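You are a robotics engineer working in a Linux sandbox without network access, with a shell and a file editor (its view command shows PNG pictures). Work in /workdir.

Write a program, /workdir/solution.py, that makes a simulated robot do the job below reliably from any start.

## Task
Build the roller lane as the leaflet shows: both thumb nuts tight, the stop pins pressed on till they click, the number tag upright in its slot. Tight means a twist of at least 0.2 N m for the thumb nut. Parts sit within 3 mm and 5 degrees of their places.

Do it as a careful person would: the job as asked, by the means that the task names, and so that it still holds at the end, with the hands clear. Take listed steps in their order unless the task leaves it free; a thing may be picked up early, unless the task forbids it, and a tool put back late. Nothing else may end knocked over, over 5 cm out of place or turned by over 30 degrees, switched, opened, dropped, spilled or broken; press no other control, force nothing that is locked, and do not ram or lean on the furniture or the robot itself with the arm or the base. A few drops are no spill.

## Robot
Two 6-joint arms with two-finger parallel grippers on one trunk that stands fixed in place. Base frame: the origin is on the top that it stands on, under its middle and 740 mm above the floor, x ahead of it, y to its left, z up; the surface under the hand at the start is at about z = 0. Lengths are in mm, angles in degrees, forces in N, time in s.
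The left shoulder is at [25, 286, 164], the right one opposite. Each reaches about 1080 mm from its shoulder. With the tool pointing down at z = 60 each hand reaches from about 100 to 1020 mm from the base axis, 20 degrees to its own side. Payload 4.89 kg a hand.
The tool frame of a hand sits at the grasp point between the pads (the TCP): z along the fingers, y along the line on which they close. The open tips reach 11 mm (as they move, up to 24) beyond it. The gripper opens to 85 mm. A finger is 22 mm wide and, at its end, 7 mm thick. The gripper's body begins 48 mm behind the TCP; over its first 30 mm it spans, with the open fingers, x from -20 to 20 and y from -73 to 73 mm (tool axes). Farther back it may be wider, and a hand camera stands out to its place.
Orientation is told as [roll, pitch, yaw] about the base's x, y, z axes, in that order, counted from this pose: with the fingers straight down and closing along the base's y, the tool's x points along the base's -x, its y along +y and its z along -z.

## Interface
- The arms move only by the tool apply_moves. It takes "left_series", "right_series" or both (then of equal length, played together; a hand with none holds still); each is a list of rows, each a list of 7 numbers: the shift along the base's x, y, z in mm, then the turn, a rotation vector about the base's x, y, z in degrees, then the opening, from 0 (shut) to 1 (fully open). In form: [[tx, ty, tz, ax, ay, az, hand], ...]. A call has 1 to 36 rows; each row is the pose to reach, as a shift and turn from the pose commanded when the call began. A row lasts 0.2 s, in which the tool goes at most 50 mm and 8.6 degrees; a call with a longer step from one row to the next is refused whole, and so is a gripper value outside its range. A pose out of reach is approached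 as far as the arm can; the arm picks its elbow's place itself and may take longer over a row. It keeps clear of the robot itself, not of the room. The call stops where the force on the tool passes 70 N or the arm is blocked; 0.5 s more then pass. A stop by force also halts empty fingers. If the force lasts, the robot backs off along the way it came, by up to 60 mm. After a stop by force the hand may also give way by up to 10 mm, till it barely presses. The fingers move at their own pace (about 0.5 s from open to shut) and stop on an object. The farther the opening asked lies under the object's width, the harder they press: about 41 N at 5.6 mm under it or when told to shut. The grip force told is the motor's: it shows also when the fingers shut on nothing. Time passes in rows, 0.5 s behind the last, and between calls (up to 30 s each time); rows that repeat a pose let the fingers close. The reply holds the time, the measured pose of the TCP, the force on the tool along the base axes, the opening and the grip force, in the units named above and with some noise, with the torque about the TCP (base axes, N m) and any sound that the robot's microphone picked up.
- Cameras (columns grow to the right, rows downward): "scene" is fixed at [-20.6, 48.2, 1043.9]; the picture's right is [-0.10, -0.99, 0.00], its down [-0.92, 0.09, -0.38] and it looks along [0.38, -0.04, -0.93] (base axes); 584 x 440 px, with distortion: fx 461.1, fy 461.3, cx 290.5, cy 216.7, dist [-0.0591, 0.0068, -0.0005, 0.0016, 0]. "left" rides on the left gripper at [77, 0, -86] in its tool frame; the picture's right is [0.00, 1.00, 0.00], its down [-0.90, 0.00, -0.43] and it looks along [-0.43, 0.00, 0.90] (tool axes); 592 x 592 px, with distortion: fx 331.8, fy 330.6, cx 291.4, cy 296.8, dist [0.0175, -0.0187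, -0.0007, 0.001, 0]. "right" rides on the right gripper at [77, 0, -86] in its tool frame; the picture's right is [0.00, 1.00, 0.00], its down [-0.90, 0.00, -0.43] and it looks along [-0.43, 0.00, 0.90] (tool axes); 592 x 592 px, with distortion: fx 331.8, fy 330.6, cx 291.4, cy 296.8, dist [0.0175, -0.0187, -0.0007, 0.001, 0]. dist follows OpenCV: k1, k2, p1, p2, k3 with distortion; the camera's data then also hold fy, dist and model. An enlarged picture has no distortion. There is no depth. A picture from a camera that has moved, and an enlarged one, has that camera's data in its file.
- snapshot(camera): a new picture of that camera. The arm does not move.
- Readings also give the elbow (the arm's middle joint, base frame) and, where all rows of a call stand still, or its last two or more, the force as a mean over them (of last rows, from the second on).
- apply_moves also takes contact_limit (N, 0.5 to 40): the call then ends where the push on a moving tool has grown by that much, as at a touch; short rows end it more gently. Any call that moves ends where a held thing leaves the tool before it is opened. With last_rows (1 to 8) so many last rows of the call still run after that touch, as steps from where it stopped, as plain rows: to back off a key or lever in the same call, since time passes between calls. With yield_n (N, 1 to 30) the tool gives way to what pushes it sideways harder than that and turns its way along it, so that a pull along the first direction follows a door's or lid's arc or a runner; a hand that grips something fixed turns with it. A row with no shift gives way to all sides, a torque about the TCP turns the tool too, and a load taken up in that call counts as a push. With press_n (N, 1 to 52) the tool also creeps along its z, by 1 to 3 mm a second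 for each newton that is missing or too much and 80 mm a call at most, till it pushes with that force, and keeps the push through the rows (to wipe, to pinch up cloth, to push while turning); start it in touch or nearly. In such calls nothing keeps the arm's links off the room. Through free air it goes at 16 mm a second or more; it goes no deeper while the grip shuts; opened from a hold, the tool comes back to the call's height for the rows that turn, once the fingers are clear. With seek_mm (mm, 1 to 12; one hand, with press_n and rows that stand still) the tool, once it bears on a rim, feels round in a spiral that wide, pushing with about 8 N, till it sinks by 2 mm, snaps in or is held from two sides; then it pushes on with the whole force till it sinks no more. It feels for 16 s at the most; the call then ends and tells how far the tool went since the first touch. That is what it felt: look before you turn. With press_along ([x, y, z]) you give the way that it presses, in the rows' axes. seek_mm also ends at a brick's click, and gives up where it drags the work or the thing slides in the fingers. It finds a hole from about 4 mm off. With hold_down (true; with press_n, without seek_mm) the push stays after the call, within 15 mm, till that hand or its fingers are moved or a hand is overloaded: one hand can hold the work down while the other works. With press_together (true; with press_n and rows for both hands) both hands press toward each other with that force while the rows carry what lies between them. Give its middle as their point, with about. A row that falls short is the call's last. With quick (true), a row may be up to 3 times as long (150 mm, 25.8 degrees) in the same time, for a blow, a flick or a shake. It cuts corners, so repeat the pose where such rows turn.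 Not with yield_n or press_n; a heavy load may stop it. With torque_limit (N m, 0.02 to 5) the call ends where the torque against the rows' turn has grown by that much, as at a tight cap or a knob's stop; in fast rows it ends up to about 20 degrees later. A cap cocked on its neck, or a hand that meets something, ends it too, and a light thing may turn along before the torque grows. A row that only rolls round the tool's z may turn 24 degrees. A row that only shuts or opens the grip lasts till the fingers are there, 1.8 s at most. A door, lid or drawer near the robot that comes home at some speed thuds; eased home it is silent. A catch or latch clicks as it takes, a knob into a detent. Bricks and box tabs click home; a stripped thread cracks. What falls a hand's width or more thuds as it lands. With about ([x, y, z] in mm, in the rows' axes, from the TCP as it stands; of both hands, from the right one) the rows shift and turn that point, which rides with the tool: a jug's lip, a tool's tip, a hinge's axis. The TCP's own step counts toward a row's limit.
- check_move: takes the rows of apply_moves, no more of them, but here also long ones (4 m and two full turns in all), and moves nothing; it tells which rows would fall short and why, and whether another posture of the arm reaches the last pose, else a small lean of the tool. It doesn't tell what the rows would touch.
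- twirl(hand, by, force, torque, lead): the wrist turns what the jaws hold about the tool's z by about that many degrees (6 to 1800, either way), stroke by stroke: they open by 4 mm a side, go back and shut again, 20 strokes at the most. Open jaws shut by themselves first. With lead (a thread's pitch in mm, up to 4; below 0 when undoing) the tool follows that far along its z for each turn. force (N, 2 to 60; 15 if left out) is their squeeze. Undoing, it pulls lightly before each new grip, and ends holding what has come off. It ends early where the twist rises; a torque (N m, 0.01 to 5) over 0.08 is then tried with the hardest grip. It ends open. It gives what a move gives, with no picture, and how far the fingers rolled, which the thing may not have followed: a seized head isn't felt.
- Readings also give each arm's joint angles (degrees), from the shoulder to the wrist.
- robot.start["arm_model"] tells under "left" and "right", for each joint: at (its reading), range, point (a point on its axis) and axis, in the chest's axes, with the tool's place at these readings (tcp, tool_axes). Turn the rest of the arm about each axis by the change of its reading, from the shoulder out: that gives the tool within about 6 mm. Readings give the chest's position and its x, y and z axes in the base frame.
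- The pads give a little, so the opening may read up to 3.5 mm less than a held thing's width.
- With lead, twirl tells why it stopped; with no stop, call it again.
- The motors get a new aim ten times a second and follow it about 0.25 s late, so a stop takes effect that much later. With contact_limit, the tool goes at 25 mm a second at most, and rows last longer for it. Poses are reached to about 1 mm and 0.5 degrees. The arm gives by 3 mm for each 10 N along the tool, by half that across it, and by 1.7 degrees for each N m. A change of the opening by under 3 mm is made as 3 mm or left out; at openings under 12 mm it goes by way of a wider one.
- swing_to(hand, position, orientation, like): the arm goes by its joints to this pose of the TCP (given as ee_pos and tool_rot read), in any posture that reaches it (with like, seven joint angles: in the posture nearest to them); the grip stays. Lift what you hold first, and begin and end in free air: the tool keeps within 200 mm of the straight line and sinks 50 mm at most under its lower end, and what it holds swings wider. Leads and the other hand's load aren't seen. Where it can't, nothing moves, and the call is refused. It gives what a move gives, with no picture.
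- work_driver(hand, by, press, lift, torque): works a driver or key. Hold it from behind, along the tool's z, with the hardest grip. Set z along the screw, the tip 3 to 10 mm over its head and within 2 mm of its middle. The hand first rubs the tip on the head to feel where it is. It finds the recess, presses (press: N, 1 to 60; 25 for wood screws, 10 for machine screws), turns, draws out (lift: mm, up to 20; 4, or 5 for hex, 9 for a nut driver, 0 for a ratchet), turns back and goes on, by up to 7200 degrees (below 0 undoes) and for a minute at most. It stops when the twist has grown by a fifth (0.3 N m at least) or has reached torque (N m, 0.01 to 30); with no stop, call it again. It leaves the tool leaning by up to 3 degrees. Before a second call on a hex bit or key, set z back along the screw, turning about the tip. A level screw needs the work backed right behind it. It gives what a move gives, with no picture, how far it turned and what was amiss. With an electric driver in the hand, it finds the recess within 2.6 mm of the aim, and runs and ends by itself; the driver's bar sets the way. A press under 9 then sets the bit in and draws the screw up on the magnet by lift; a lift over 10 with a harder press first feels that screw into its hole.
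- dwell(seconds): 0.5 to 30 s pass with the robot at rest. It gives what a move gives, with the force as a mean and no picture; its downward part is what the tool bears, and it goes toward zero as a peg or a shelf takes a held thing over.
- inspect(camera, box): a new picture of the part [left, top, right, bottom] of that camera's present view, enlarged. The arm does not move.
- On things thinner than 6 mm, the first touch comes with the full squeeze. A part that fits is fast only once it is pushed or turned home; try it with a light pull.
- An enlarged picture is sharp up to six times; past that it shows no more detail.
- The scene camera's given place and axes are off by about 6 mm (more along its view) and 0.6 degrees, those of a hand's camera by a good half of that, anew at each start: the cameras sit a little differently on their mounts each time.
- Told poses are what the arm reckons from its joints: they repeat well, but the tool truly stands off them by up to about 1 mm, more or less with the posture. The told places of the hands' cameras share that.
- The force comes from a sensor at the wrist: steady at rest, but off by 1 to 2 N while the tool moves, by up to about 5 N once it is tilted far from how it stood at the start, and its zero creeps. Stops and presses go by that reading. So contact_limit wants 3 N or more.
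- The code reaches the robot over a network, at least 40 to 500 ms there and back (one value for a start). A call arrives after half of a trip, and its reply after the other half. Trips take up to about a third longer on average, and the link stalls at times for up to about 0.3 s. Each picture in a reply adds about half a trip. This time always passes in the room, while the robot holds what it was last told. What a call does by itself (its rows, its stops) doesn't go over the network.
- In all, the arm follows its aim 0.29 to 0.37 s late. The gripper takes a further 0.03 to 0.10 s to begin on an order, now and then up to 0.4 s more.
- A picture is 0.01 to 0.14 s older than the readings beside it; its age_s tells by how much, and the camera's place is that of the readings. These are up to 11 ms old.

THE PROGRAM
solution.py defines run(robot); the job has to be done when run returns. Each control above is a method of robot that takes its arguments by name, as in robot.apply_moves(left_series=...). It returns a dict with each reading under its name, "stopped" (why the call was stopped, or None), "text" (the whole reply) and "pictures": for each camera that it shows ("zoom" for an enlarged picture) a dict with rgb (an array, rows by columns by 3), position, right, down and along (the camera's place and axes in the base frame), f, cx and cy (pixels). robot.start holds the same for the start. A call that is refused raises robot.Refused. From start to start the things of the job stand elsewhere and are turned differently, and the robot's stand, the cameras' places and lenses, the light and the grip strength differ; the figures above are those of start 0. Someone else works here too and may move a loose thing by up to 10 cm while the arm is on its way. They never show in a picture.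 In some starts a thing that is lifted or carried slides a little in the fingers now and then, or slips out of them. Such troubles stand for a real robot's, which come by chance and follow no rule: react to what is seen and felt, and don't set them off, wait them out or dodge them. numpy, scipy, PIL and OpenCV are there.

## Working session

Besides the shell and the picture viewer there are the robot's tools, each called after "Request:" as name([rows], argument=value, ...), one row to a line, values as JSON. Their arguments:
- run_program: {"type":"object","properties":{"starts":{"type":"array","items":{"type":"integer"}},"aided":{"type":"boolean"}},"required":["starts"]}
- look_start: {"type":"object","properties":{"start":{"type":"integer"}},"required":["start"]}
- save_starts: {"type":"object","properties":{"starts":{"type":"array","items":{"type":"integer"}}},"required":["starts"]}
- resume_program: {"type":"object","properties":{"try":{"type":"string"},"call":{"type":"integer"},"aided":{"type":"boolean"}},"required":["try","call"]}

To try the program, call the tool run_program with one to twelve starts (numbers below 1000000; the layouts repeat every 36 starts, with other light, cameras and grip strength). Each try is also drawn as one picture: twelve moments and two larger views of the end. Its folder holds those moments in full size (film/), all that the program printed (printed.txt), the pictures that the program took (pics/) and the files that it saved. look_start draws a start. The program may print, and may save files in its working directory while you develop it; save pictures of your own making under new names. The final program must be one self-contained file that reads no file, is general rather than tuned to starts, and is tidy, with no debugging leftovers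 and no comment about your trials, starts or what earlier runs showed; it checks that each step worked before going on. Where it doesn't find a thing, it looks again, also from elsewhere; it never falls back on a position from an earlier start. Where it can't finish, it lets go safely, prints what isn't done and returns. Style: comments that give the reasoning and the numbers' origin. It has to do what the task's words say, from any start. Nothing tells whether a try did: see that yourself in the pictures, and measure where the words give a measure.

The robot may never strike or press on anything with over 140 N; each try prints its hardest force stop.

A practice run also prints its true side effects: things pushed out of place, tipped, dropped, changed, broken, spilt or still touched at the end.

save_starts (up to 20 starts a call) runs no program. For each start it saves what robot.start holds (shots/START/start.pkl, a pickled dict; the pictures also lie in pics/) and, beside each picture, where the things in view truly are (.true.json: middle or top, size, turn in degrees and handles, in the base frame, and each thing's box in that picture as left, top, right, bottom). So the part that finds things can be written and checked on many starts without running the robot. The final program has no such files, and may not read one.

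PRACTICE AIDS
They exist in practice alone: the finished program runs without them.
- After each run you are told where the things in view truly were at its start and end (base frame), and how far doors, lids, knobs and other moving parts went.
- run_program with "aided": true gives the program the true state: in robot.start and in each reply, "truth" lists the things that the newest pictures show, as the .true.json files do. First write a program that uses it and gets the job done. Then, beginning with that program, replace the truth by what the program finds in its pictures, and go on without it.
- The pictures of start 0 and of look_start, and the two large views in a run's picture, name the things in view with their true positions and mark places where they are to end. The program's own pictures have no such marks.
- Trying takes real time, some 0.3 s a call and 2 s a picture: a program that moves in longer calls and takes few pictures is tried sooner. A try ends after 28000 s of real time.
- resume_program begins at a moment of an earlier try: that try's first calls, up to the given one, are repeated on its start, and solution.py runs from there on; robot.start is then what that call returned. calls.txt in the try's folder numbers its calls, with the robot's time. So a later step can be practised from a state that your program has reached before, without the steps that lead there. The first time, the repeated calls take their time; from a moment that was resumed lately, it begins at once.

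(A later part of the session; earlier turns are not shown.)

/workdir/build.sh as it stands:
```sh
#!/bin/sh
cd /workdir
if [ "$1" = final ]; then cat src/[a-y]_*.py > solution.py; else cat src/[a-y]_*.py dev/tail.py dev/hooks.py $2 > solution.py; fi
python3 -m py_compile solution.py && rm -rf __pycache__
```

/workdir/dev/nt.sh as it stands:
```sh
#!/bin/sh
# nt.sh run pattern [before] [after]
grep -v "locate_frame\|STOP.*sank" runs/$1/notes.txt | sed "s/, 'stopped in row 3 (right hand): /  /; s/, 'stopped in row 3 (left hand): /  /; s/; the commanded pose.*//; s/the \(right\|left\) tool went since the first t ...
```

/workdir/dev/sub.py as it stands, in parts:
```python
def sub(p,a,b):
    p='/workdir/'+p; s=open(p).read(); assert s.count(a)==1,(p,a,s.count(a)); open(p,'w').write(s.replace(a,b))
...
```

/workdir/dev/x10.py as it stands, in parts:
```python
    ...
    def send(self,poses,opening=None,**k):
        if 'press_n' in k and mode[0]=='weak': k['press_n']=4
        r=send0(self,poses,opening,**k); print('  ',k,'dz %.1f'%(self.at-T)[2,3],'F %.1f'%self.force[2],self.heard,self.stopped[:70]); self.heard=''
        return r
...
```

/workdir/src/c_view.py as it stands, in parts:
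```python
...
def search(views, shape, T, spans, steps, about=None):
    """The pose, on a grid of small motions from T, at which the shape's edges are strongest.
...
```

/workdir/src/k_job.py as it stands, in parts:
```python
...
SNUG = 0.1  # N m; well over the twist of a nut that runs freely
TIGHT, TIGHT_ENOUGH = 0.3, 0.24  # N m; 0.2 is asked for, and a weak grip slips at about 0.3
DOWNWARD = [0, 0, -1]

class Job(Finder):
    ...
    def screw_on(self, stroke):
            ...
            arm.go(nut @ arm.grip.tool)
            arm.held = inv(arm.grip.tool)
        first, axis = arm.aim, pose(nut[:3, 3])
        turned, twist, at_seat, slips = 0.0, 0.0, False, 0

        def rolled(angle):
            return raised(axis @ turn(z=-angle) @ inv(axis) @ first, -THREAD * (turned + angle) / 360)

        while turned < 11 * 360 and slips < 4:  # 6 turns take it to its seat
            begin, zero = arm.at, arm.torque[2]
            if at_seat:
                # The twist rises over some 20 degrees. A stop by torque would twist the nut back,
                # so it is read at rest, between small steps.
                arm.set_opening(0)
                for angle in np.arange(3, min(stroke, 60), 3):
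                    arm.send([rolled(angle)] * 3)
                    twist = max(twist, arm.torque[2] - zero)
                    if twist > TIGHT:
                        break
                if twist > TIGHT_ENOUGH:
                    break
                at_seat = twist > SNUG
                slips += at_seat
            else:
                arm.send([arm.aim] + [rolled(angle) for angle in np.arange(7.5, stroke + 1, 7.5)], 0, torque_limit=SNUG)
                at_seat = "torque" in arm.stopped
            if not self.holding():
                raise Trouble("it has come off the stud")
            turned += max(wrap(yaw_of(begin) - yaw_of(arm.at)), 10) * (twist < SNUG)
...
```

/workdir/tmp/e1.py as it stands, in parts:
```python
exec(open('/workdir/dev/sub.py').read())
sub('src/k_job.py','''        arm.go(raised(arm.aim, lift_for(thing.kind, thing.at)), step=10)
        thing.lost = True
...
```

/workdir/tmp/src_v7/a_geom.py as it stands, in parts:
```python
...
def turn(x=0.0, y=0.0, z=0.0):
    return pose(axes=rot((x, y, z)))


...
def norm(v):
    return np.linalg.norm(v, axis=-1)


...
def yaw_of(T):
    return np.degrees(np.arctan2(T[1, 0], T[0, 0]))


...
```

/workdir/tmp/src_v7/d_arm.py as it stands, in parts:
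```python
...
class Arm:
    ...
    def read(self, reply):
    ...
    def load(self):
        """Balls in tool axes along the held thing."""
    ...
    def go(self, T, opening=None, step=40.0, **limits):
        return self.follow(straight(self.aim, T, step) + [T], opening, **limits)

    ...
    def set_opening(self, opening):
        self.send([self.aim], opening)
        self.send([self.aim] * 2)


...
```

```bash
cd /workdir && cp src/*.py tmp/src_v7/ && ./build.sh && cat runs/04[0-9]_*/printed.txt runs/05[01]_*/printed.txt runs/03[0-9]_*/printed.txt | sed 's/[0-9]\+/N/g' | sort | uniq -c | sort -rn | grep -v "^ *1 .*\[" | head -24 | cut -c1-120
```

```text
     57 The lane is built.
     11 tag reader: the frame isn't where it was
      8 lane roller: it slipped out of the fingers
      7 N roller tray cpu N wall N peak rss N kB peak vm N kB
      6 thumb nut: it slipped out of the fingers
      6 N stop pin cpu N wall N peak rss N kB peak vm N kB
      5 Not done: tag reader not fitted; brake roller not fitted; lane roller not fitted; lane roller not fitted; lane r
      4 guide rail: the fingers didn't get down beside it
      4 Stopped: survey only
      3 thumb nut [N.N, -N.N, N.N] N N.N
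      3 []
      3 N thumb nut cpu N wall N peak rss N kB peak vm N kB
      3 N tag reader cpu N wall N peak rss N kB peak vm N kB
      3 N tag holder cpu N wall N peak rss N kB peak vm N kB
      3 N stop bar cpu N wall N peak rss N kB peak vm N kB
      3 N guide rail cpu N wall N peak rss N kB peak vm N kB
      3 N frame cpu N wall N peak rss N kB peak vm N kB
      2 tag reader: the fingers shut to N mm
      2 right_wrist_force: [-N.N, N.N, N.N]
      2 right_tool_rot: [N.N, N.N, N.N]
      2 right_opening: N.N
      2 right_gripper_force: N.N
      2 right joints allow a turn about the tool's z of: [N.N, -N.N]
      2 lane frame [N.N, -N.N, N.N] N -N.N
```

Request:
run_program(starts=[157,158,159,160,161,162])

```text
start 157: the program ran to its end; ended at 1096 s after 427 calls; force stops 0; side effects: none; picture: runs/054_start157/film.png
truly, at the start (base frame, mm): lane frame middle [312.0, 39.0, 33.0], turned -91.0 degrees; tag reader middle [596.0, 285.0, 8.0], turned -73.0 degrees; lane roller middle [366.0, -240.0, 24.0], turned -88.0 degrees; brake roller middle [372.0, -408.0, 24.0], turned -88.0 degrees; lane roller middle [368.0, -282.0, 24.0], turned -88.0 degrees; lane roller middle [369.0, -324.0, 24.0], turned -88.0 degrees; lane roller middle [371.0, -366.0, 24.0], turned -88.0 degrees; lane roller middle [374.0, -450.0, 24.0], turned -88.0 degrees; guide rail middle [425.0, 23.0, 7.0], turned -91.0 degrees; guide rail middle [464.0, -52.0, 7.0], turned -91.0 degrees; stop bar middle [358.0, 272.0, 6.0], turned 96.0 degrees; number tag middle [216.0, 302.0, 24.0], turned -13.0 degrees; thumb nut middle [415.0, 355.0, 9.0], turned 179.0 degrees; stop pin middle [455.0, 237.0, 11.0], turned 15.0 degrees; thumb nut middle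 [121.0, 111.0, 9.0], turned 70.0 degrees; stop pin middle [502.0, 324.0, 11.0], turned 15.0 degrees
truly, at the end (base frame, mm): lane frame middle [311.0, 38.0, 33.0], turned -91.0 degrees; tag reader middle [310.0, 11.0, 15.0], turned -91.0 degrees; lane roller middle [310.0, -12.0, 35.0], turned -91.0 degrees; brake roller middle [311.0, 80.0, 35.0], turned -91.0 degrees; lane roller middle [312.0, 34.0, 35.0], turned -91.0 degrees; lane roller middle [310.0, -58.0, 35.0], turned -90.0 degrees; lane roller middle [310.0, -104.0, 35.0], turned -91.0 degrees; lane roller middle [312.0, 125.0, 35.0], turned -91.0 degrees; guide rail middle [374.0, 11.0, 47.0], turned 89.0 degrees; guide rail middle [247.0, 12.0, 47.0], turned -90.0 degrees; stop bar middle [312.0, 169.0, 36.0], turned 90.0 degrees; number tag middle [313.0, 205.0, 34.0], turned 180.0 degrees; thumb nut middle [247.0, 12.0, 62.0], turned -153.0 degrees; stop pin middle [287.0, 169.0, 53.0], turned 36.0 degrees; thumb nut middle [375.0, 10.0, 62.0], turned 69.0 degrees; stop pin middle [339.0, 169.0, 53.0], turned -10.0 degrees
guide rail: the fingers didn't get down beside it
The lane is built.

start 158: the program ran to its end; ended at 1259 s after 492 calls; force stops 0; side effects: none; picture: runs/054_start158/film.png
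truly, at the start (base frame, mm): lane frame middle [183.0, -9.0, 33.0], turned -80.0 degrees; tag reader middle [303.0, 316.0, 8.0], turned 173.0 degrees; lane roller middle [199.0, -278.0, 24.0], turned -61.0 degrees; brake roller middle [280.0, -425.0, 24.0], turned -61.0 degrees; lane roller middle [219.0, -315.0, 24.0], turned -61.0 degrees; lane roller middle [240.0, -352.0, 24.0], turned -61.0 degrees; lane roller middle [260.0, -388.0, 24.0], turned -61.0 degrees; lane roller middle [301.0, -462.0, 24.0], turned -61.0 degrees; guide rail middle [348.0, -26.0, 7.0], turned -88.0 degrees; guide rail middle [392.0, -41.0, 7.0], turned -86.0 degrees; stop bar middle [453.0, 369.0, 6.0], turned -53.0 degrees; number tag middle [341.0, 185.0, 24.0], turned 0.0 degrees; thumb nut middle [427.0, 277.0, 9.0], turned -70.0 degrees; stop pin middle [407.0, 171.0, 11.0], turned -87.0 degrees; thumb nut middle [195.0, 325.0, 9.0], turned 37.0 degrees; stop pin middle [355.0, 233.0, 11.0], turned 122.0 degrees
truly, at the end (base frame, mm): lane frame middle [183.0, -9.0, 33.0], turned -80.0 degrees; tag reader middle [188.0, -36.0, 15.0], turned 100.0 degrees; lane roller middle [192.0, -58.0, 35.0], turned -80.0 degrees; brake roller middle [175.0, 32.0, 35.0], turned -80.0 degrees; lane roller middle [185.0, -13.0, 35.0], turned -79.0 degrees; lane roller middle [201.0, -103.0, 35.0], turned -80.0 degrees; lane roller middle [209.0, -148.0, 35.0], turned -80.0 degrees; lane roller middle [168.0, 77.0, 35.0], turned -80.0 degrees; guide rail middle [125.0, -47.0, 47.0], turned -80.0 degrees; guide rail middle [251.0, -25.0, 47.0], turned -79.0 degrees; stop bar middle [160.0, 119.0, 36.0], turned -79.0 degrees; number tag middle [153.0, 155.0, 34.0], turned 11.0 degrees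; thumb nut middle [251.0, -24.0, 62.0], turned -83.0 degrees; stop pin middle [185.0, 125.0, 53.0], turned -88.0 degrees; thumb nut middle [125.0, -47.0, 62.0], turned 8.0 degrees; stop pin middle [134.0, 115.0, 53.0], turned 114.0 degrees
lane roller: it slipped out of the fingers
thumb nut: the fingers shut to 0 mm
stop pin: it slipped out of the fingers
The lane is built.

start 159: the program ran to its end; ended at 1028 s after 408 calls; force stops 0; side effects: none; picture: runs/054_start159/film.png
truly, at the start (base frame, mm): lane frame middle [281.0, -70.0, 33.0], turned -94.0 degrees; tag reader middle [494.0, 304.0, 8.0], turned -174.0 degrees; lane roller middle [292.0, -345.0, 24.0], turned -95.0 degrees; brake roller middle [277.0, -512.0, 24.0], turned -95.0 degrees; lane roller middle [289.0, -387.0, 24.0], turned -95.0 degrees; lane roller middle [285.0, -428.0, 24.0], turned -95.0 degrees; lane roller middle [281.0, -470.0, 24.0], turned -95.0 degrees; lane roller middle [273.0, -554.0, 24.0], turned -95.0 degrees; guide rail middle [406.0, 1.0, 7.0], turned -86.0 degrees; guide rail middle [451.0, -38.0, 7.0], turned -87.0 degrees; stop bar middle [357.0, 205.0, 6.0], turned 88.0 degrees; number tag middle [220.0, 184.0, 24.0], turned 6.0 degrees; thumb nut middle [352.0, 352.0, 9.0], turned -119.0 degrees; stop pin middle [540.0, 176.0, 11.0], turned 66.0 degrees; thumb nut middle [213.0, 286.0, 9.0], turned -162.0 degrees; stop pin middle [415.0, 276.0, 11.0], turned 113.0 degrees
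truly, at the end (base frame, mm): lane frame middle [280.0, -70.0, 33.0], turned -94.0 degrees; tag reader middle [278.0, -98.0, 15.0], turned 85.0 degrees; lane roller middle [281.0, -75.0, 35.0], turned -94.0 degrees; brake roller middle [284.0, -30.0, 35.0], turned -94.0 degrees; lane roller middle [277.0, -121.0, 35.0], turned -94.0 degrees; lane roller middle [274.0, -167.0, 35.0], turned -94.0 degrees; lane roller middle [270.0, -212.0, 35.0], turned -94.0 degrees; lane roller middle [287.0, 17.0, 35.0], turned -94.0 degrees; guide rail middle [214.0, -93.0, 47.0], turned -94.0 degrees; guide rail middle [341.0, -102.0, 47.0], turned -94.0 degrees; stop bar middle [290.0, 60.0, 36.0], turned 86.0 degrees; number tag middle [292.0, 96.0, 34.0], turned -4.0 degrees; thumb nut middle [214.0, -93.0, 62.0], turned -105.0 degrees; stop pin middle [316.0, 58.0, 53.0], turned 49.0 degrees; thumb nut middle [342.0, -102.0, 62.0], turned -152.0 degrees; stop pin middle [264.0, 62.0, 53.0], turned 114.0 degrees
The lane is built.

start 160: the program ran to its end; ended at 1123 s after 442 calls; force stops 0; side effects: none; picture: runs/054_start160/film.png
truly, at the start (base frame, mm): lane frame middle [152.0, -54.0, 33.0], turned -92.0 degrees; tag reader middle [344.0, 225.0, 8.0], turned 45.0 degrees; lane roller middle [296.0, -294.0, 24.0], turned -101.0 degrees; brake roller middle [264.0, -459.0, 24.0], turned -101.0 degrees; lane roller middle [288.0, -335.0, 24.0], turned -101.0 degrees; lane roller middle [280.0, -376.0, 24.0], turned -101.0 degrees; lane roller middle [272.0, -418.0, 24.0], turned -101.0 degrees; lane roller middle [256.0, -500.0, 24.0], turned -101.0 degrees; guide rail middle [283.0, -115.0, 7.0], turned -97.0 degrees; guide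 rail middle [332.0, -76.0, 7.0], turned -90.0 degrees; stop bar middle [314.0, 127.0, 6.0], turned -111.0 degrees; thumb nut middle [465.0, 280.0, 9.0], turned -17.0 degrees; stop pin middle [367.0, 52.0, 11.0], turned 99.0 degrees; thumb nut middle [367.0, 297.0, 9.0], turned -112.0 degrees; stop pin middle [289.0, 306.0, 11.0], turned -167.0 degrees; leaflet middle [525.0, -70.0, 133.0], turned -90.0 degrees
truly, at the end (base frame, mm): lane frame middle [151.0, -55.0, 33.0], turned -92.0 degrees; tag reader middle [150.0, -82.0, 15.0], turned -92.0 degrees; lane roller middle [154.0, 33.0, 35.0], turned -92.0 degrees; brake roller middle [152.0, -13.0, 35.0], turned -92.0 degrees; lane roller middle [150.0, -105.0, 35.0], turned -92.0 degrees; lane roller middle [147.0, -197.0, 35.0], turned -92.0 degrees; lane roller middle [149.0, -151.0, 35.0], turned 88.0 degrees; lane roller middle [152.0, -59.0, 35.0], turned -92.0 degrees; guide rail middle [86.0, -79.0, 47.0], turned -92.0 degrees; guide rail middle [214.0, -84.0, 47.0], turned -92.0 degrees; stop bar middle [155.0, 76.0, 36.0], turned -91.0 degrees; number tag middle [157.0, 112.0, 34.0], turned -2.0 degrees; thumb nut middle [214.0, -84.0, 62.0], turned -44.0 degrees; stop pin middle [130.0, 77.0, 53.0], turned 67.0 degrees; thumb nut middle [86.0, -80.0, 62.0], turned -37.0 degrees; stop pin middle [182.0, 75.0, 53.0], turned -170.0 degrees
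The lane is built.

start 161: the program ran to its end; ended at 1235 s after 483 calls; force stops 0; side effects: none; picture: runs/054_start161/film.png
truly, at the start (base frame, mm): lane frame middle [201.0, -12.0, 33.0], turned -90.0 degrees; tag reader middle [438.0, 357.0, 8.0], turned -62.0 degrees; lane roller middle [273.0, -277.0, 24.0], turned -108.0 degrees; brake roller middle [221.0, -437.0, 24.0], turned -108.0 degrees; lane roller middle [260.0, -317.0, 24.0], turned -108.0 degrees; lane roller middle [247.0, -357.0, 24.0], turned -108.0 degrees; lane roller middle [234.0, -397.0, 24.0], turned -108.0 degrees; lane roller middle [208.0, -477.0, 24.0], turned -108.0 degrees; guide rail middle [301.0, 28.0, 7.0], turned -89.0 degrees; guide rail middle [355.0, 84.0, 7.0], turned -84.0 degrees; stop bar middle [45.0, 121.0, 6.0], turned 5.0 degrees; number tag middle [180.0, 267.0, 24.0], turned -26.0 degrees; thumb nut middle [299.0, 250.0, 9.0], turned 53.0 degrees; stop pin middle [364.0, 431.0, 11.0], turned -75.0 degrees; thumb nut middle [204.0, 335.0, 9.0], turned -50.0 degrees; stop pin middle [190.0, 209.0, 11.0], turned 25.0 degrees
truly, at the end (base frame, mm): lane frame middle [201.0, -13.0, 33.0], turned -90.0 degrees; tag reader middle [200.0, -41.0, 15.0], turned 90.0 degrees; lane roller middle [201.0, 75.0, 35.0], turned -90.0 degrees; brake roller middle [201.0, 29.0, 35.0], turned -90.0 degrees; lane roller middle [201.0, -63.0, 35.0], turned -90.0 degrees; lane roller middle [201.0, -155.0, 35.0], turned -90.0 degrees; lane roller middle [201.0, -109.0, 35.0], turned 90.0 degrees; lane roller middle [200.0, -17.0, 35.0], turned -90.0 degrees; guide rail middle [265.0, -40.0, 47.0], turned -90.0 degrees; guide rail middle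 [137.0, -40.0, 47.0], turned -90.0 degrees; stop bar middle [200.0, 118.0, 36.0], turned -90.0 degrees; number tag middle [201.0, 154.0, 34.0], turned -180.0 degrees; thumb nut middle [137.0, -40.0, 62.0], turned 92.0 degrees; stop pin middle [227.0, 118.0, 53.0], turned -94.0 degrees; thumb nut middle [265.0, -40.0, 62.0], turned -144.0 degrees; stop pin middle [175.0, 118.0, 53.0], turned -2.0 degrees
stop pin: the fingers shut to 0 mm
The lane is built.

start 162: the program ran to its end; ended at 1040 s after 405 calls; force stops 0; side effects: none; picture: runs/054_start162/film.png
truly, at the start (base frame, mm): lane frame middle [296.0, 102.0, 33.0], turned -91.0 degrees; tag reader middle [173.0, 121.0, 8.0], turned 73.0 degrees; lane roller middle [414.0, -185.0, 24.0], turned -107.0 degrees; brake roller middle [365.0, -346.0, 24.0], turned -107.0 degrees; lane roller middle [401.0, -225.0, 24.0], turned -107.0 degrees; lane roller middle [389.0, -265.0, 24.0], turned -107.0 degrees; lane roller middle [377.0, -306.0, 24.0], turned -107.0 degrees; lane roller middle [353.0, -386.0, 24.0], turned -107.0 degrees; guide rail middle [415.0, 133.0, 7.0], turned -90.0 degrees; guide rail middle [469.0, 112.0, 7.0], turned -90.0 degrees; stop bar middle [276.0, 441.0, 6.0], turned -80.0 degrees; number tag middle [165.0, 320.0, 24.0], turned 13.0 degrees; thumb nut middle [478.0, 334.0, 9.0], turned -118.0 degrees; stop pin middle [289.0, 310.0, 11.0], turned 10.0 degrees; thumb nut middle [242.0, 374.0, 9.0], turned -90.0 degrees; stop pin middle [356.0, 431.0, 11.0], turned 16.0 degrees
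truly, at the end (base frame, mm): lane frame middle [295.0, 101.0, 33.0], turned -91.0 degrees; tag reader middle [295.0, 74.0, 15.0], turned 89.0 degrees; lane roller middle [293.0, -41.0, 35.0], turned -91.0 degrees; brake roller middle [296.0, 143.0, 35.0], turned -91.0 degrees; lane roller middle [294.0, 5.0, 35.0], turned -91.0 degrees; lane roller middle [294.0, 51.0, 35.0], turned -91.0 degrees; lane roller middle [295.0, 97.0, 35.0], turned -91.0 degrees; lane roller middle [298.0, 189.0, 35.0], turned -91.0 degrees; guide rail middle [231.0, 76.0, 47.0], turned -91.0 degrees; guide rail middle [358.0, 73.0, 47.0], turned -91.0 degrees; stop bar middle [297.0, 231.0, 36.0], turned 89.0 degrees; number tag middle [299.0, 268.0, 34.0], turned -1.0 degrees; thumb nut middle [231.0, 75.0, 62.0], turned -69.0 degrees; stop pin middle [272.0, 232.0, 53.0], turned 2.0 degrees; thumb nut middle [359.0, 73.0, 62.0], turned -85.0 degrees; stop pin middle [324.0, 231.0, 53.0], turned -30.0 degrees
The lane is built.
```

```bash
cd /workdir && sh dev/nt.sh 054_start158 "slipped" 3 7 | grep -v TW | cut -c1-170; for f in runs/051_*/notes.txt runs/054_*/notes.txt; do python3 - $f <<'EOF'
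import sys,re
out=[];tw=[]
for l in open(sys.argv[1]):
    m=re.search(r'TW (\S+) -> (\S+)',l)
    if m: tw.append((float(m.group(1)),float(m.group(2))))
    if 'screw_on' in l and tw: out.append('%.2f/%d'%(max(b for a,b in tw)-tw[0][0],len(tw))); tw=[]
print(sys.argv[1][5:17],out,end='; ')
EOF
done
```

```text
  [87 211s] locate #21 lane roller [0.72, 0.72, 0.72] 
  [90 219s] lower proud -0.05 off [ 0.51 -0.04] deg 0.22 
   STOP call 93 stopped in row 5 (right hand): the held thing left the tool
  [93 223s] pick TROUBLE it slipped out of the fingers
  [100 238s] EXAM #24 lane roller q 0.91 [ 240.1 -353.    24.7] [-0.   -0.01  1.  ] cpu 26
  [100 238s] choose ===== lane roller right cost 3.64 tilt 20  
  [103 270s] locate #25 roller tray [0.52, 0.55, 0.55] 
  [103 270s] locate #25 lane roller [0.69, 0.73, 0.73] 
  [106 279s] lower proud 0.36 off [0.36 0.46] deg 0.26 
  [109 283s] pick opening 21.6 grip 34.7
  [111 285s] in_hand #26 [0.65, 0.73, 0.65] [ 0.12 -0.57 -0.47 -0.04 -0.   -0.21] 
--
  [387 1008s] locate #61 stop pin [0.12, 0.83, 0.83] 
  [390 1015s] lower proud 0.07 off [-0.03  0.23] deg 0.22 
   STOP call 393 stopped in row 5 (left hand): the held thing left the tool
  [393 1019s] pick TROUBLE it slipped out of the fingers
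  [401 1036s] EXAM #64 stop pin q 0.91 [442.6 139.3   7.9] [ 0.03  1.   -0.03] cpu 6
  [401 1036s] choose ===== stop pin left cost 2.54 tilt 0  
  [404 1050s] locate #65 stop pin [0.16, 0.86, 0.86] 
  [407 1056s] lower proud -0.27 off [0.46 0.32] deg 0.14 
  [410 1060s] pick opening 15.7 grip 34.6
  [412 1063s] in_hand #66 [0.6, 0.6, 0.6] [-0.91  0.42  0.39 -0.06  0.1   0.1 ] 
  [414 1068s] lower proud 0.03 off [0.42 0.41] deg 0.12 touch 1N
051_start144 ['0.23/39', '0.36/19']; 051_start148 ['0.40/11', '0.28/11']; 051_start150 ['0.26/10', '0.38/16']; 051_start151 ['0.32/11', '0.30/12']; 051_start152 ['0.26/76', '0.19/76']; 051_start153 ['0.33/11', '0.35/10']; 054_start157 ['0.32/17', '0.33/9']; 054_start158 ['0.34/13', '0.31/10']; 054_start159 ['0.36/17', '0.31/10']; 054_start160 ['0.34/15', '0.31/12']; 054_start161 ['0.23/19', '0.29/19']; 054_start162 ['0.30/11', '0.33/12']; 
```

```bash
cd /workdir && for r in 051_start152 051_start144 054_start161; do python3 - runs/$r/notes.txt <<'EOF'
import sys,re
tw=[]
for l in open(sys.argv[1]):
    m=re.search(r'TW (\S+) -> (\S+)',l)
    if m:
        if not tw or tw[-1][-1]!=m.group(1) or len(tw[-1])>19: tw.append([m.group(1)])
        tw[-1].append(m.group(2))
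    if 'pick opening' in l: grip=l.split('pick')[1].strip()
    if 'screw_on' in l:
        print(sys.argv[1][5:17],grip,l.strip())
        for t in tw: print('    ',' '.join(str(round(float(x)*100)) for x in t))
        tw=[]
EOF
done
```

```text
051_start152 opening 25.6 grip 20.8 [327 735s] screw_on 0.19 False [] z 54.75
     0 8 10 4 9 12 12 4 12 24 24 21 21 16 15 11 10 13 8 2
     -6 13 20 19 13 12 12 19 7 9 6 9 17 13 19 22 20 17 11 10
     -3 3 17 21 20 17 8 15 11 10 13 4 8 12 17 25 21 19 18 12
     -5 8 3 17 14 21 19 23 13 14 8 4 4 8 18 26 23 21 19 19
051_start152 opening 26.0 grip 20.1 [472 1079s] screw_on 0.01 False [] z 55.17
     5 11 10 12 12 15 11 17 16 13 8 10 8 17 16 16 22 21 22 19
     1 12 4 7 5 13 18 18 18 13 13 19 13 11 4 -2 16 16 22 19
     4 14 12 14 10 5 14 21 18 20 21 13 10 11 10 12 3 9 15 24
     6 16 15 14 12 9 0 15 20 16 16 19 10 16 11 6 11 8 17 24
051_start144 opening 25.6 grip 25.4 [280 694s] screw_on 0.19 False [] z 53.38
     1 -2
     -4 5 6 5 6 16 12 18 13 18 18 21 14 17 16 15 14 10 19 10
     -5 4 19 23 18 24 21 21 23 15 16 5 3 9 21 17 21 14 8 19
051_start144 opening 25.9 grip 26.2 [355 941s] screw_on 0.37 False [] z 53.78
     1 4 8 14 8 14 6 17 22 22 15 10 10 2 10 13 23 9 19 37
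054_start161 opening 25.5 grip 23.3 [295 752s] screw_on 0.22 False [] z 53.73
     4 8 9 16 18 18 18 27 23 22 19 21 13 13 6 9 4 20 26 22
054_start161 opening 25.5 grip 22.4 [370 975s] screw_on 0.12 False [] z 53.76
     3 7 1 10 8 10 13 19 16 12 20 32 30 22 16 16 12 15 12 12
```

```bash
cd /workdir && grep -v TW runs/051_start152/notes.txt | grep -A12 "===== thumb nut" | grep "=====\|STOP\|screw_on\|proud" | cut -c1-150; grep -l "twirl" runs/*/calls.txt; grep -n "def read" -A22 src/d_arm.py; grep -n "def upright_grips" -B2 -A22 src/g_plan.py; grep -n "class Grip" -A26 src/g_plan.py
```

```text
  [190 396s] choose ===== thumb nut left cost 3.04 tilt 0 135.0 
  [195 409s] lower proud 0.16 off [ 0.27 -0.34] deg 0.22 
  [202 422s] lower proud -0.37 off [ 0.27 -0.1 ] deg 0.15 touch 1N
  [206 429s] lower proud 6.04 off [-0.57 -0.14] deg 0.12 touch 0N
   STOP call 239 stopped in row 4 (left hand): the torque grew by the amount asked; the commanded pose is n [209.8, 49.3, 82.1]
  [327 735s] screw_on 0.19 False [] z 54.75
  [331 740s] choose ===== thumb nut left cost 3.77 tilt 0 135.0 
  [336 751s] lower proud 0.67 off [ 1.67 -0.92] deg 0.1 
  [343 764s] lower proud -0.2 off [ 2.18 -0.72] deg 0.35 touch 1N
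  [347 770s] lower proud 5.9 off [ 0.09 -0.4 ] deg 0.38 touch 2N
   STOP call 383 stopped in row 4 (left hand): the torque grew by the amount asked; the commanded pose is n [337.7, 55.2, 82.3]
  [472 1079s] screw_on 0.01 False [] z 55.17
runs/014_start0/calls.txt
runs/016_start1/calls.txt
runs/016_start2/calls.txt
runs/016_start4/calls.txt
runs/016_start6/calls.txt
runs/017_start1/calls.txt
runs/018_start1/calls.txt
runs/019_start1/calls.txt
108:    def read(self, reply):
109-        def value(key):
110-            return np.array(reply[f"{self.name}_{key}"], float)
111-
112-        axes = Rotation.from_euler("xyz", value("tool_rot"), degrees=True).as_matrix() @ DOWN
113-        self.at = pose(value("ee_pos") - self.table * EZ, axes)
114-        self.q = np.delete(value("joint angles"), 2)  # the third reading is no joint
115-        self.force, self.torque = value("wrist_force"), value("ft_torque")
116-        self.opening = float(value("opening"))
117-        self.stopped = reply.get("stopped") or ""
118-        self.heard += str(reply.get("heard") or "")
119-
120-    @property
121-    def load(self):
122-        """Balls in tool axes along the held thing."""
123-        if not self.thing:
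124-            return NO_LOAD
125-        low, high = self.thing.shape.low, self.thing.shape.high
126-        radius = min((high - low)[::2]) / 2
127-        ys = np.linspace(low[1] + radius, high[1] - radius, int((high[1] - low[1]) / 20) + 1)
128-        return np.c_[apply(self.held, [(0, y, low[2] + radius) for y in ys]), np.full(len(ys), radius)]
129-
130-    def calibrate(self, mount_error, table):
25-
26-
27:def upright_grips(kind):
28-    """Grips, the best first, by which an upright thing can be fitted."""
29-    found = []
30-    for tilt, (spin, slide, rise) in itertools.product(TILTS, [(0, 0, 0), *kind.others]):
31-        height = max(kind.tips + rise, kind.floor + HALF_FINGER * abs(np.sin(np.radians(tilt))))
32-        cost = abs(tilt) / 10 + abs(slide) / 30 + rise / 4 + spin / 45
33-        found.append(Grip(kind, (0, slide, height), tool_axes(90 + spin, tilt), cost))
34-    return sorted(found, key=lambda grip: grip.cost)
35-
36-
37-def other_grips(kind, before, after):
38-    """Grips, the best first, that take a thing from one way of resting to another.
39-
40-    A fallen thing is turned about the closing line, by a hand that leans half that far at either
41-    end. If it is only to be moved, as when it has rolled up to something, either end will do too."""
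42-    ups, found = (before[2, :3], after[2, :3]), []
43-    across = EX if abs(ups[0][2]) > 0.9 else unit(np.cross(ups[0], EZ))
44-    ways = [(across, 0)]
45-    if before is after:
46-        ways = itertools.product((across, np.cross(ups[0], across)), (0, 0.18, -0.18, 0.35, -0.35))
47-    for (closing, off_middle), lean, side in itertools.product(ways, (0, 8, -8, 20, -20, 35, -35), SIDES):
48-        along, lengthwise = rot(lean * closing) @ -unit(sum(ups)), np.cross(ups[0], closing)
49-        axes = np.c_[np.cross(side * closing, along), side * closing, along]
16:class Grip:
17-    """A way to hold a kind of thing, or to touch it with shut fingers; `tool` is the tool's pose
18-    in the thing's own axes."""
19-
20-    def __init__(self, kind, tips, axes, cost=0.0, shut=False):
21-        self.kind, self.cost = kind, cost
22-        self.width = 0 if shut else kind.shape.extent(axes[:, 1])
23-        self.opening = 0 if shut else self.width + kind.slack
24-        self.tool = pose(tips - tip_depth(self.width) * axes[:, 2], axes)
25-
26-
27-def upright_grips(kind):
28-    """Grips, the best first, by which an upright thing can be fitted."""
29-    found = []
30-    for tilt, (spin, slide, rise) in itertools.product(TILTS, [(0, 0, 0), *kind.others]):
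31-        height = max(kind.tips + rise, kind.floor + HALF_FINGER * abs(np.sin(np.radians(tilt))))
32-        cost = abs(tilt) / 10 + abs(slide) / 30 + rise / 4 + spin / 45
33-        found.append(Grip(kind, (0, slide, height), tool_axes(90 + spin, tilt), cost))
34-    return sorted(found, key=lambda grip: grip.cost)
35-
36-
37-def other_grips(kind, before, after):
38-    """Grips, the best first, that take a thing from one way of resting to another.
39-
40-    A fallen thing is turned about the closing line, by a hand that leans half that far at either
41-    end. If it is only to be moved, as when it has rolled up to something, either end will do too."""
42-    ups, found = (before[2, :3], after[2, :3]), []
```

```bash
cd /workdir && for r in 016_start1 017_start1 018_start1 019_start1; do echo $r; cat runs/$r/printed.txt runs/$r/notes.txt 2>/dev/null | grep -i "twirl\|twist\|rolled\|tight" | head -5 | cut -c1-420; done; sed -n '381,392p' runs/051_start152/calls.txt | tr '\n' ';'
cat > dev/x11.py <<'EOF'
def _run(robot):
    """how far a weak grip turns the nut"""
    rb=pickle.load(open('/workdir/shots/8/start.pkl','rb'))
    now=dict(robot.start); robot.start=rb
    job=Job(robot); arm=job.arm=job.arms[0]
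    arm.read(now); arm.aim=arm.at; arm.asked=0; arm.heard=''
    def nut():
        t=[t for t in robot.snapshot(camera='left')['truth'] if 'nut' in t['name']]
        t=min(t,key=lambda t:norm(np.array(t['centre'])-arm.at[:3,3])); return t['yaw']
    def tq(n=6): arm.send([arm.aim]*n); return arm.torque[2]
    print('start yaw',nut(),'tool',yaw_of(arm.at),'torque',arm.torque[2])
    arm.set_opening(40); print('zero',[round(tq(),3) for _ in range(4)],nut())
    for stroke in range(2):
        first=arm.aim; arm.set_opening(0); row=[]
        for angle in range(3,60,3):
            arm.send([first@turn(z=angle)]*3); row.append('%d:%.0f'%(nut(),arm.torque[2]*100))
        print(' '.join(row)); arm.set_opening(40); arm.go(first); print('open',round(tq(),3),nut())
    for k in range(2):
        r=robot.twirl(hand='left',by=90,force=60,torque=0.35,lead=1); arm.read(r); arm.aim=arm.at
        print([l for l in r['text'].split('\n') if not l.startswith(('right','chest','left_j','left_el'))],nut())
EOF
./build.sh x dev/x11.py
```

```text
016_start1
  [262 438s] twirl 8.81 fingers rolled: 150.0
  [287 535s] twirl 3.2 fingers rolled: 1050.0
  [288 595s] twirl 0.5 fingers rolled: 900.0
  [289 629s] twirl 0.7 fingers rolled: 227.0
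stopped: the twist at the wrist rose to the torque asked for the twist at the wrist rose to the torque asked for
017_start1
twirl [248.3 -49.9  87.6] [ -0.4   0.1 -54.9] F [-0.2, -0.5, 0.3] T [0.09, -0.04, 0.0] op 38.2 0.0 t 430.4 | None | fingers rolled: 100.0; strokes: 2 ['stopped', 'text', 'clock', 'fingers rolled', 'strokes', 'truth', 'pictures']
twirl [247.9 -49.8  87.3] [ -0.1  -0.7 -54.8] F [0.2, -0.1, 0.2] T [0.04, 0.04, 0.01] op 38.6 0.0 t 439.9 | None | fingers rolled: 100.0; strokes: 2 ['stopped', 'text', 'clock', 'fingers rolled', 'strokes', 'truth', 'pictures']
twirl [248.  -50.2  86.8] [ 0.5 -0.6 -4.5] F [-0.1, -0.4, 0.2] T [0.06, -0.01, 0.0] op 38.6 0.1 t 458.5 | None | fingers rolled: 170.0; strokes: 3 ['stopped', 'text', 'clock', 'fingers rolled', 'strokes', 'truth', 'pictures']
018_start1
twirl [247.4 -49.6  82.2] [  0.5  -0.4 -52.6] F 0.7 T -0.01 op 38.2 0.0 t 564.8 |  
fingers rolled: 90.0
019_start1
twirl 0.30 [247.2 -50.3  81.4] [-0.1 -1.1 30.3] F -0.1 T 0.0 op 38.2 0.0 t 604.4 | the twist at the wrist rose to the torque asked for 
twirl 0.40 [247.2 -50.1  81.3] [  0.6  -0.7 -19.6] F 0.2 T -0.01 op 38.6 0.0 t 614.4 |  
twirl 0.50 [246.5 -50.   81.8] [  0.7   0.4 -20.4] F 0.6 T 0.0 op 38.6 0.0 t 625.5 |  
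twirl 0.70 [245.4 -49.2  82.1] [ -0.5   1.2 -20.1] F 0.2 T -0.01 op 38.6 0.0 t 635.8 |  
381 940.8 s apply_moves;382 946.3 s apply_moves;383 947.9 s apply_moves;384 949.5 s apply_moves;385 950.7 s apply_moves;386 951.9 s apply_moves;387 953.4 s apply_moves;388 954.8 s apply_moves;389 956.2 s apply_moves;390 957.6 s apply_moves;391 959.0 s apply_moves;392 960.4 s apply_moves;
```

Request:
resume_program(try="051_start152", call=383, aided=true)

```text
start 152: the program ran to its end; ended at 1059 s after 102 calls; force stops 0; side effects: none; picture: runs/055_start152/film.png
truly, at the start (base frame, mm): lane frame middle [273.0, 79.0, 33.0], turned -87.0 degrees; tag reader middle [174.0, 460.0, 8.0], turned -166.0 degrees; lane roller middle [348.0, -161.0, 24.0], turned -80.0 degrees; brake roller middle [377.0, -326.0, 24.0], turned -80.0 degrees; lane roller middle [355.0, -202.0, 24.0], turned -80.0 degrees; lane roller middle [363.0, -244.0, 24.0], turned -80.0 degrees; lane roller middle [370.0, -285.0, 24.0], turned -80.0 degrees; lane roller middle [385.0, -368.0, 24.0], turned -80.0 degrees; guide rail middle [406.0, 134.0, 7.0], turned 85.0 degrees; guide rail middle [455.0, 163.0, 7.0], turned -94.0 degrees; stop bar middle [462.0, 466.0, 6.0], turned -145.0 degrees; number tag middle [226.0, 380.0, 24.0], turned -13.0 degrees; thumb nut middle [330.0, 413.0, 9.0], turned 176.0 degrees; thumb nut middle [345.0, 520.0, 9.0], turned 109.0 degrees; stop pin middle [368.0, 359.0, 11.0], turned 68.0 degrees; leaflet middle [583.0, 92.0, 133.0], turned -90.0 degrees
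truly, at the end (base frame, mm): lane frame middle [272.0, 80.0, 33.0], turned -87.0 degrees; tag reader middle [274.0, 52.0, 15.0], turned 93.0 degrees; lane roller middle [273.0, 75.0, 35.0], turned -88.0 degrees; brake roller middle [271.0, 121.0, 35.0], turned -88.0 degrees; lane roller middle [275.0, 29.0, 35.0], turned -88.0 degrees; lane roller middle [277.0, -17.0, 35.0], turned -87.0 degrees; lane roller middle [279.0, -62.0, 35.0], turned -88.0 degrees; lane roller middle [269.0, 167.0, 35.0], turned -88.0 degrees; guide rail middle [210.0, 49.0, 47.0], turned 92.0 degrees; guide rail middle [338.0, 55.0, 47.0], turned -88.0 degrees; stop bar middle [462.0, 466.0, 6.0], turned -145.0 degrees; thumb nut middle [337.0, 55.0, 62.0], turned 146.0 degrees; thumb nut middle [210.0, 49.0, 62.0], turned 51.0 degrees; leaflet middle [583.0, 92.0, 133.0], turned -90.0 degrees; roller holder middle [366.0, -265.0, 14.0], turned -80.0 degrees
start yaw 174.0 tool -156.9 torque -0.09
zero [np.float64(0.02), np.float64(0.02), np.float64(0.01), np.float64(0.0)] 174.0
171:8 168:10 167:15 167:12 166:7 166:4 166:9 164:11 162:11 160:25 157:14 155:21 153:23 151:15 151:20 151:20 150:10 150:16 150:15
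open 0.01 150.0
150:3 150:13 150:16 149:15 149:27 149:23 148:9 148:14 148:18 148:9 148:7 148:-4 148:15 148:15 147:29 147:18 147:20 147:13 147:14
open 0.01 147.0
['clock: 1049.8', 'left_ee_pos: [337.6, 54.9, 82.3]', 'left_tool_rot: [0.3, -0.3, -66.3]', 'left_wrist_force: [0.3, 0.9, 0.1]', 'left_mean force: [0.07, 0.83, 0.22]', 'left_ft_torque: [-0.11, 0.07, 0.01]', 'left_opening: 39.2', 'left_gripper_force: 0.1', 'fingers rolled: 90.0', 'strokes: 2'] 146.0
['clock: 1058.6', 'left_ee_pos: [337.9, 55.5, 82.2]', 'left_tool_rot: [0.2, 0.1, -156.3]', 'left_wrist_force: [0.1, 0.8, 0.5]', 'left_mean force: [-0.06, 0.5, 0.51]', 'left_ft_torque: [-0.12, 0.03, 0.01]', 'left_opening: 39.2', 'left_gripper_force: 0.0', 'fingers rolled: 90.0', 'strokes: 2'] 146.0
```

```bash
cd /workdir && python3 - <<'EOF'
exec(open('/workdir/dev/sub.py').read())
sub('src/k_job.py','''TIGHT, TIGHT_ENOUGH = 0.3, 0.24  # N m; 0.2 is asked for, and a weak grip slips at about 0.3
''','''TIGHT = 0.3  # N m; 0.2 is asked for, and the twist is read to within 0.03
''')
sub('src/k_job.py','''        while turned < 11 * 360 and slips < 4:  # 6 turns take it to its seat
''','''        # 6 turns take it to its seat. A weak grip slips there, but gains a little with each stroke.
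        while turned < 11 * 360 and slips < 4:
''')
sub('src/k_job.py','''                if twist > TIGHT_ENOUGH:
''','''                if twist > TIGHT:
''')
sub('src/k_job.py','''                # The twist rises over some 20 degrees.''','''                # The twist rises over some 30 degrees.''')
EOF
sed -n 1,32p src/a_geom.py; ./build.sh
```

```text
"""Builds the roller lane as its leaflet shows.

The steps, in order: the tag reader into its pocket, the brake roller and five lane rollers into
the notches, both guide rails onto their pegs, both thumb nuts screwed tight, the stop bar onto its
posts, both stop pins pressed on till they click, and the number tag into its slot.

The hands' cameras first survey the table, for the parts and for what is in the way, and are then
calibrated on the frame. One arm works at a time. For each part the program
  1. chooses an arm and a grip that reach both the part and its place,
  2. measures the part again just before it takes it, since someone may have moved it,
  3. measures the part in the fingers, where it may have slid, and the frame in one picture,
  4. lowers it by touch, and tightens it or presses it on where that is asked for,
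  5. lets go and looks whether it sits in its place.
A part that isn't where it should be is searched for, stood up if it has fallen or drawn aside if it
lies against something, and fitted anew.
"""

import copy
import itertools
from dataclasses import dataclass

import cv2
import numpy as np
from scipy.spatial.transform import Rotation

# ----------------------------------------------------------------------------------------------
# Poses. A pose is a 4 x 4 matrix; lengths are in mm and angles in degrees throughout.
# ----------------------------------------------------------------------------------------------

EX, EY, EZ = np.eye(3)
```

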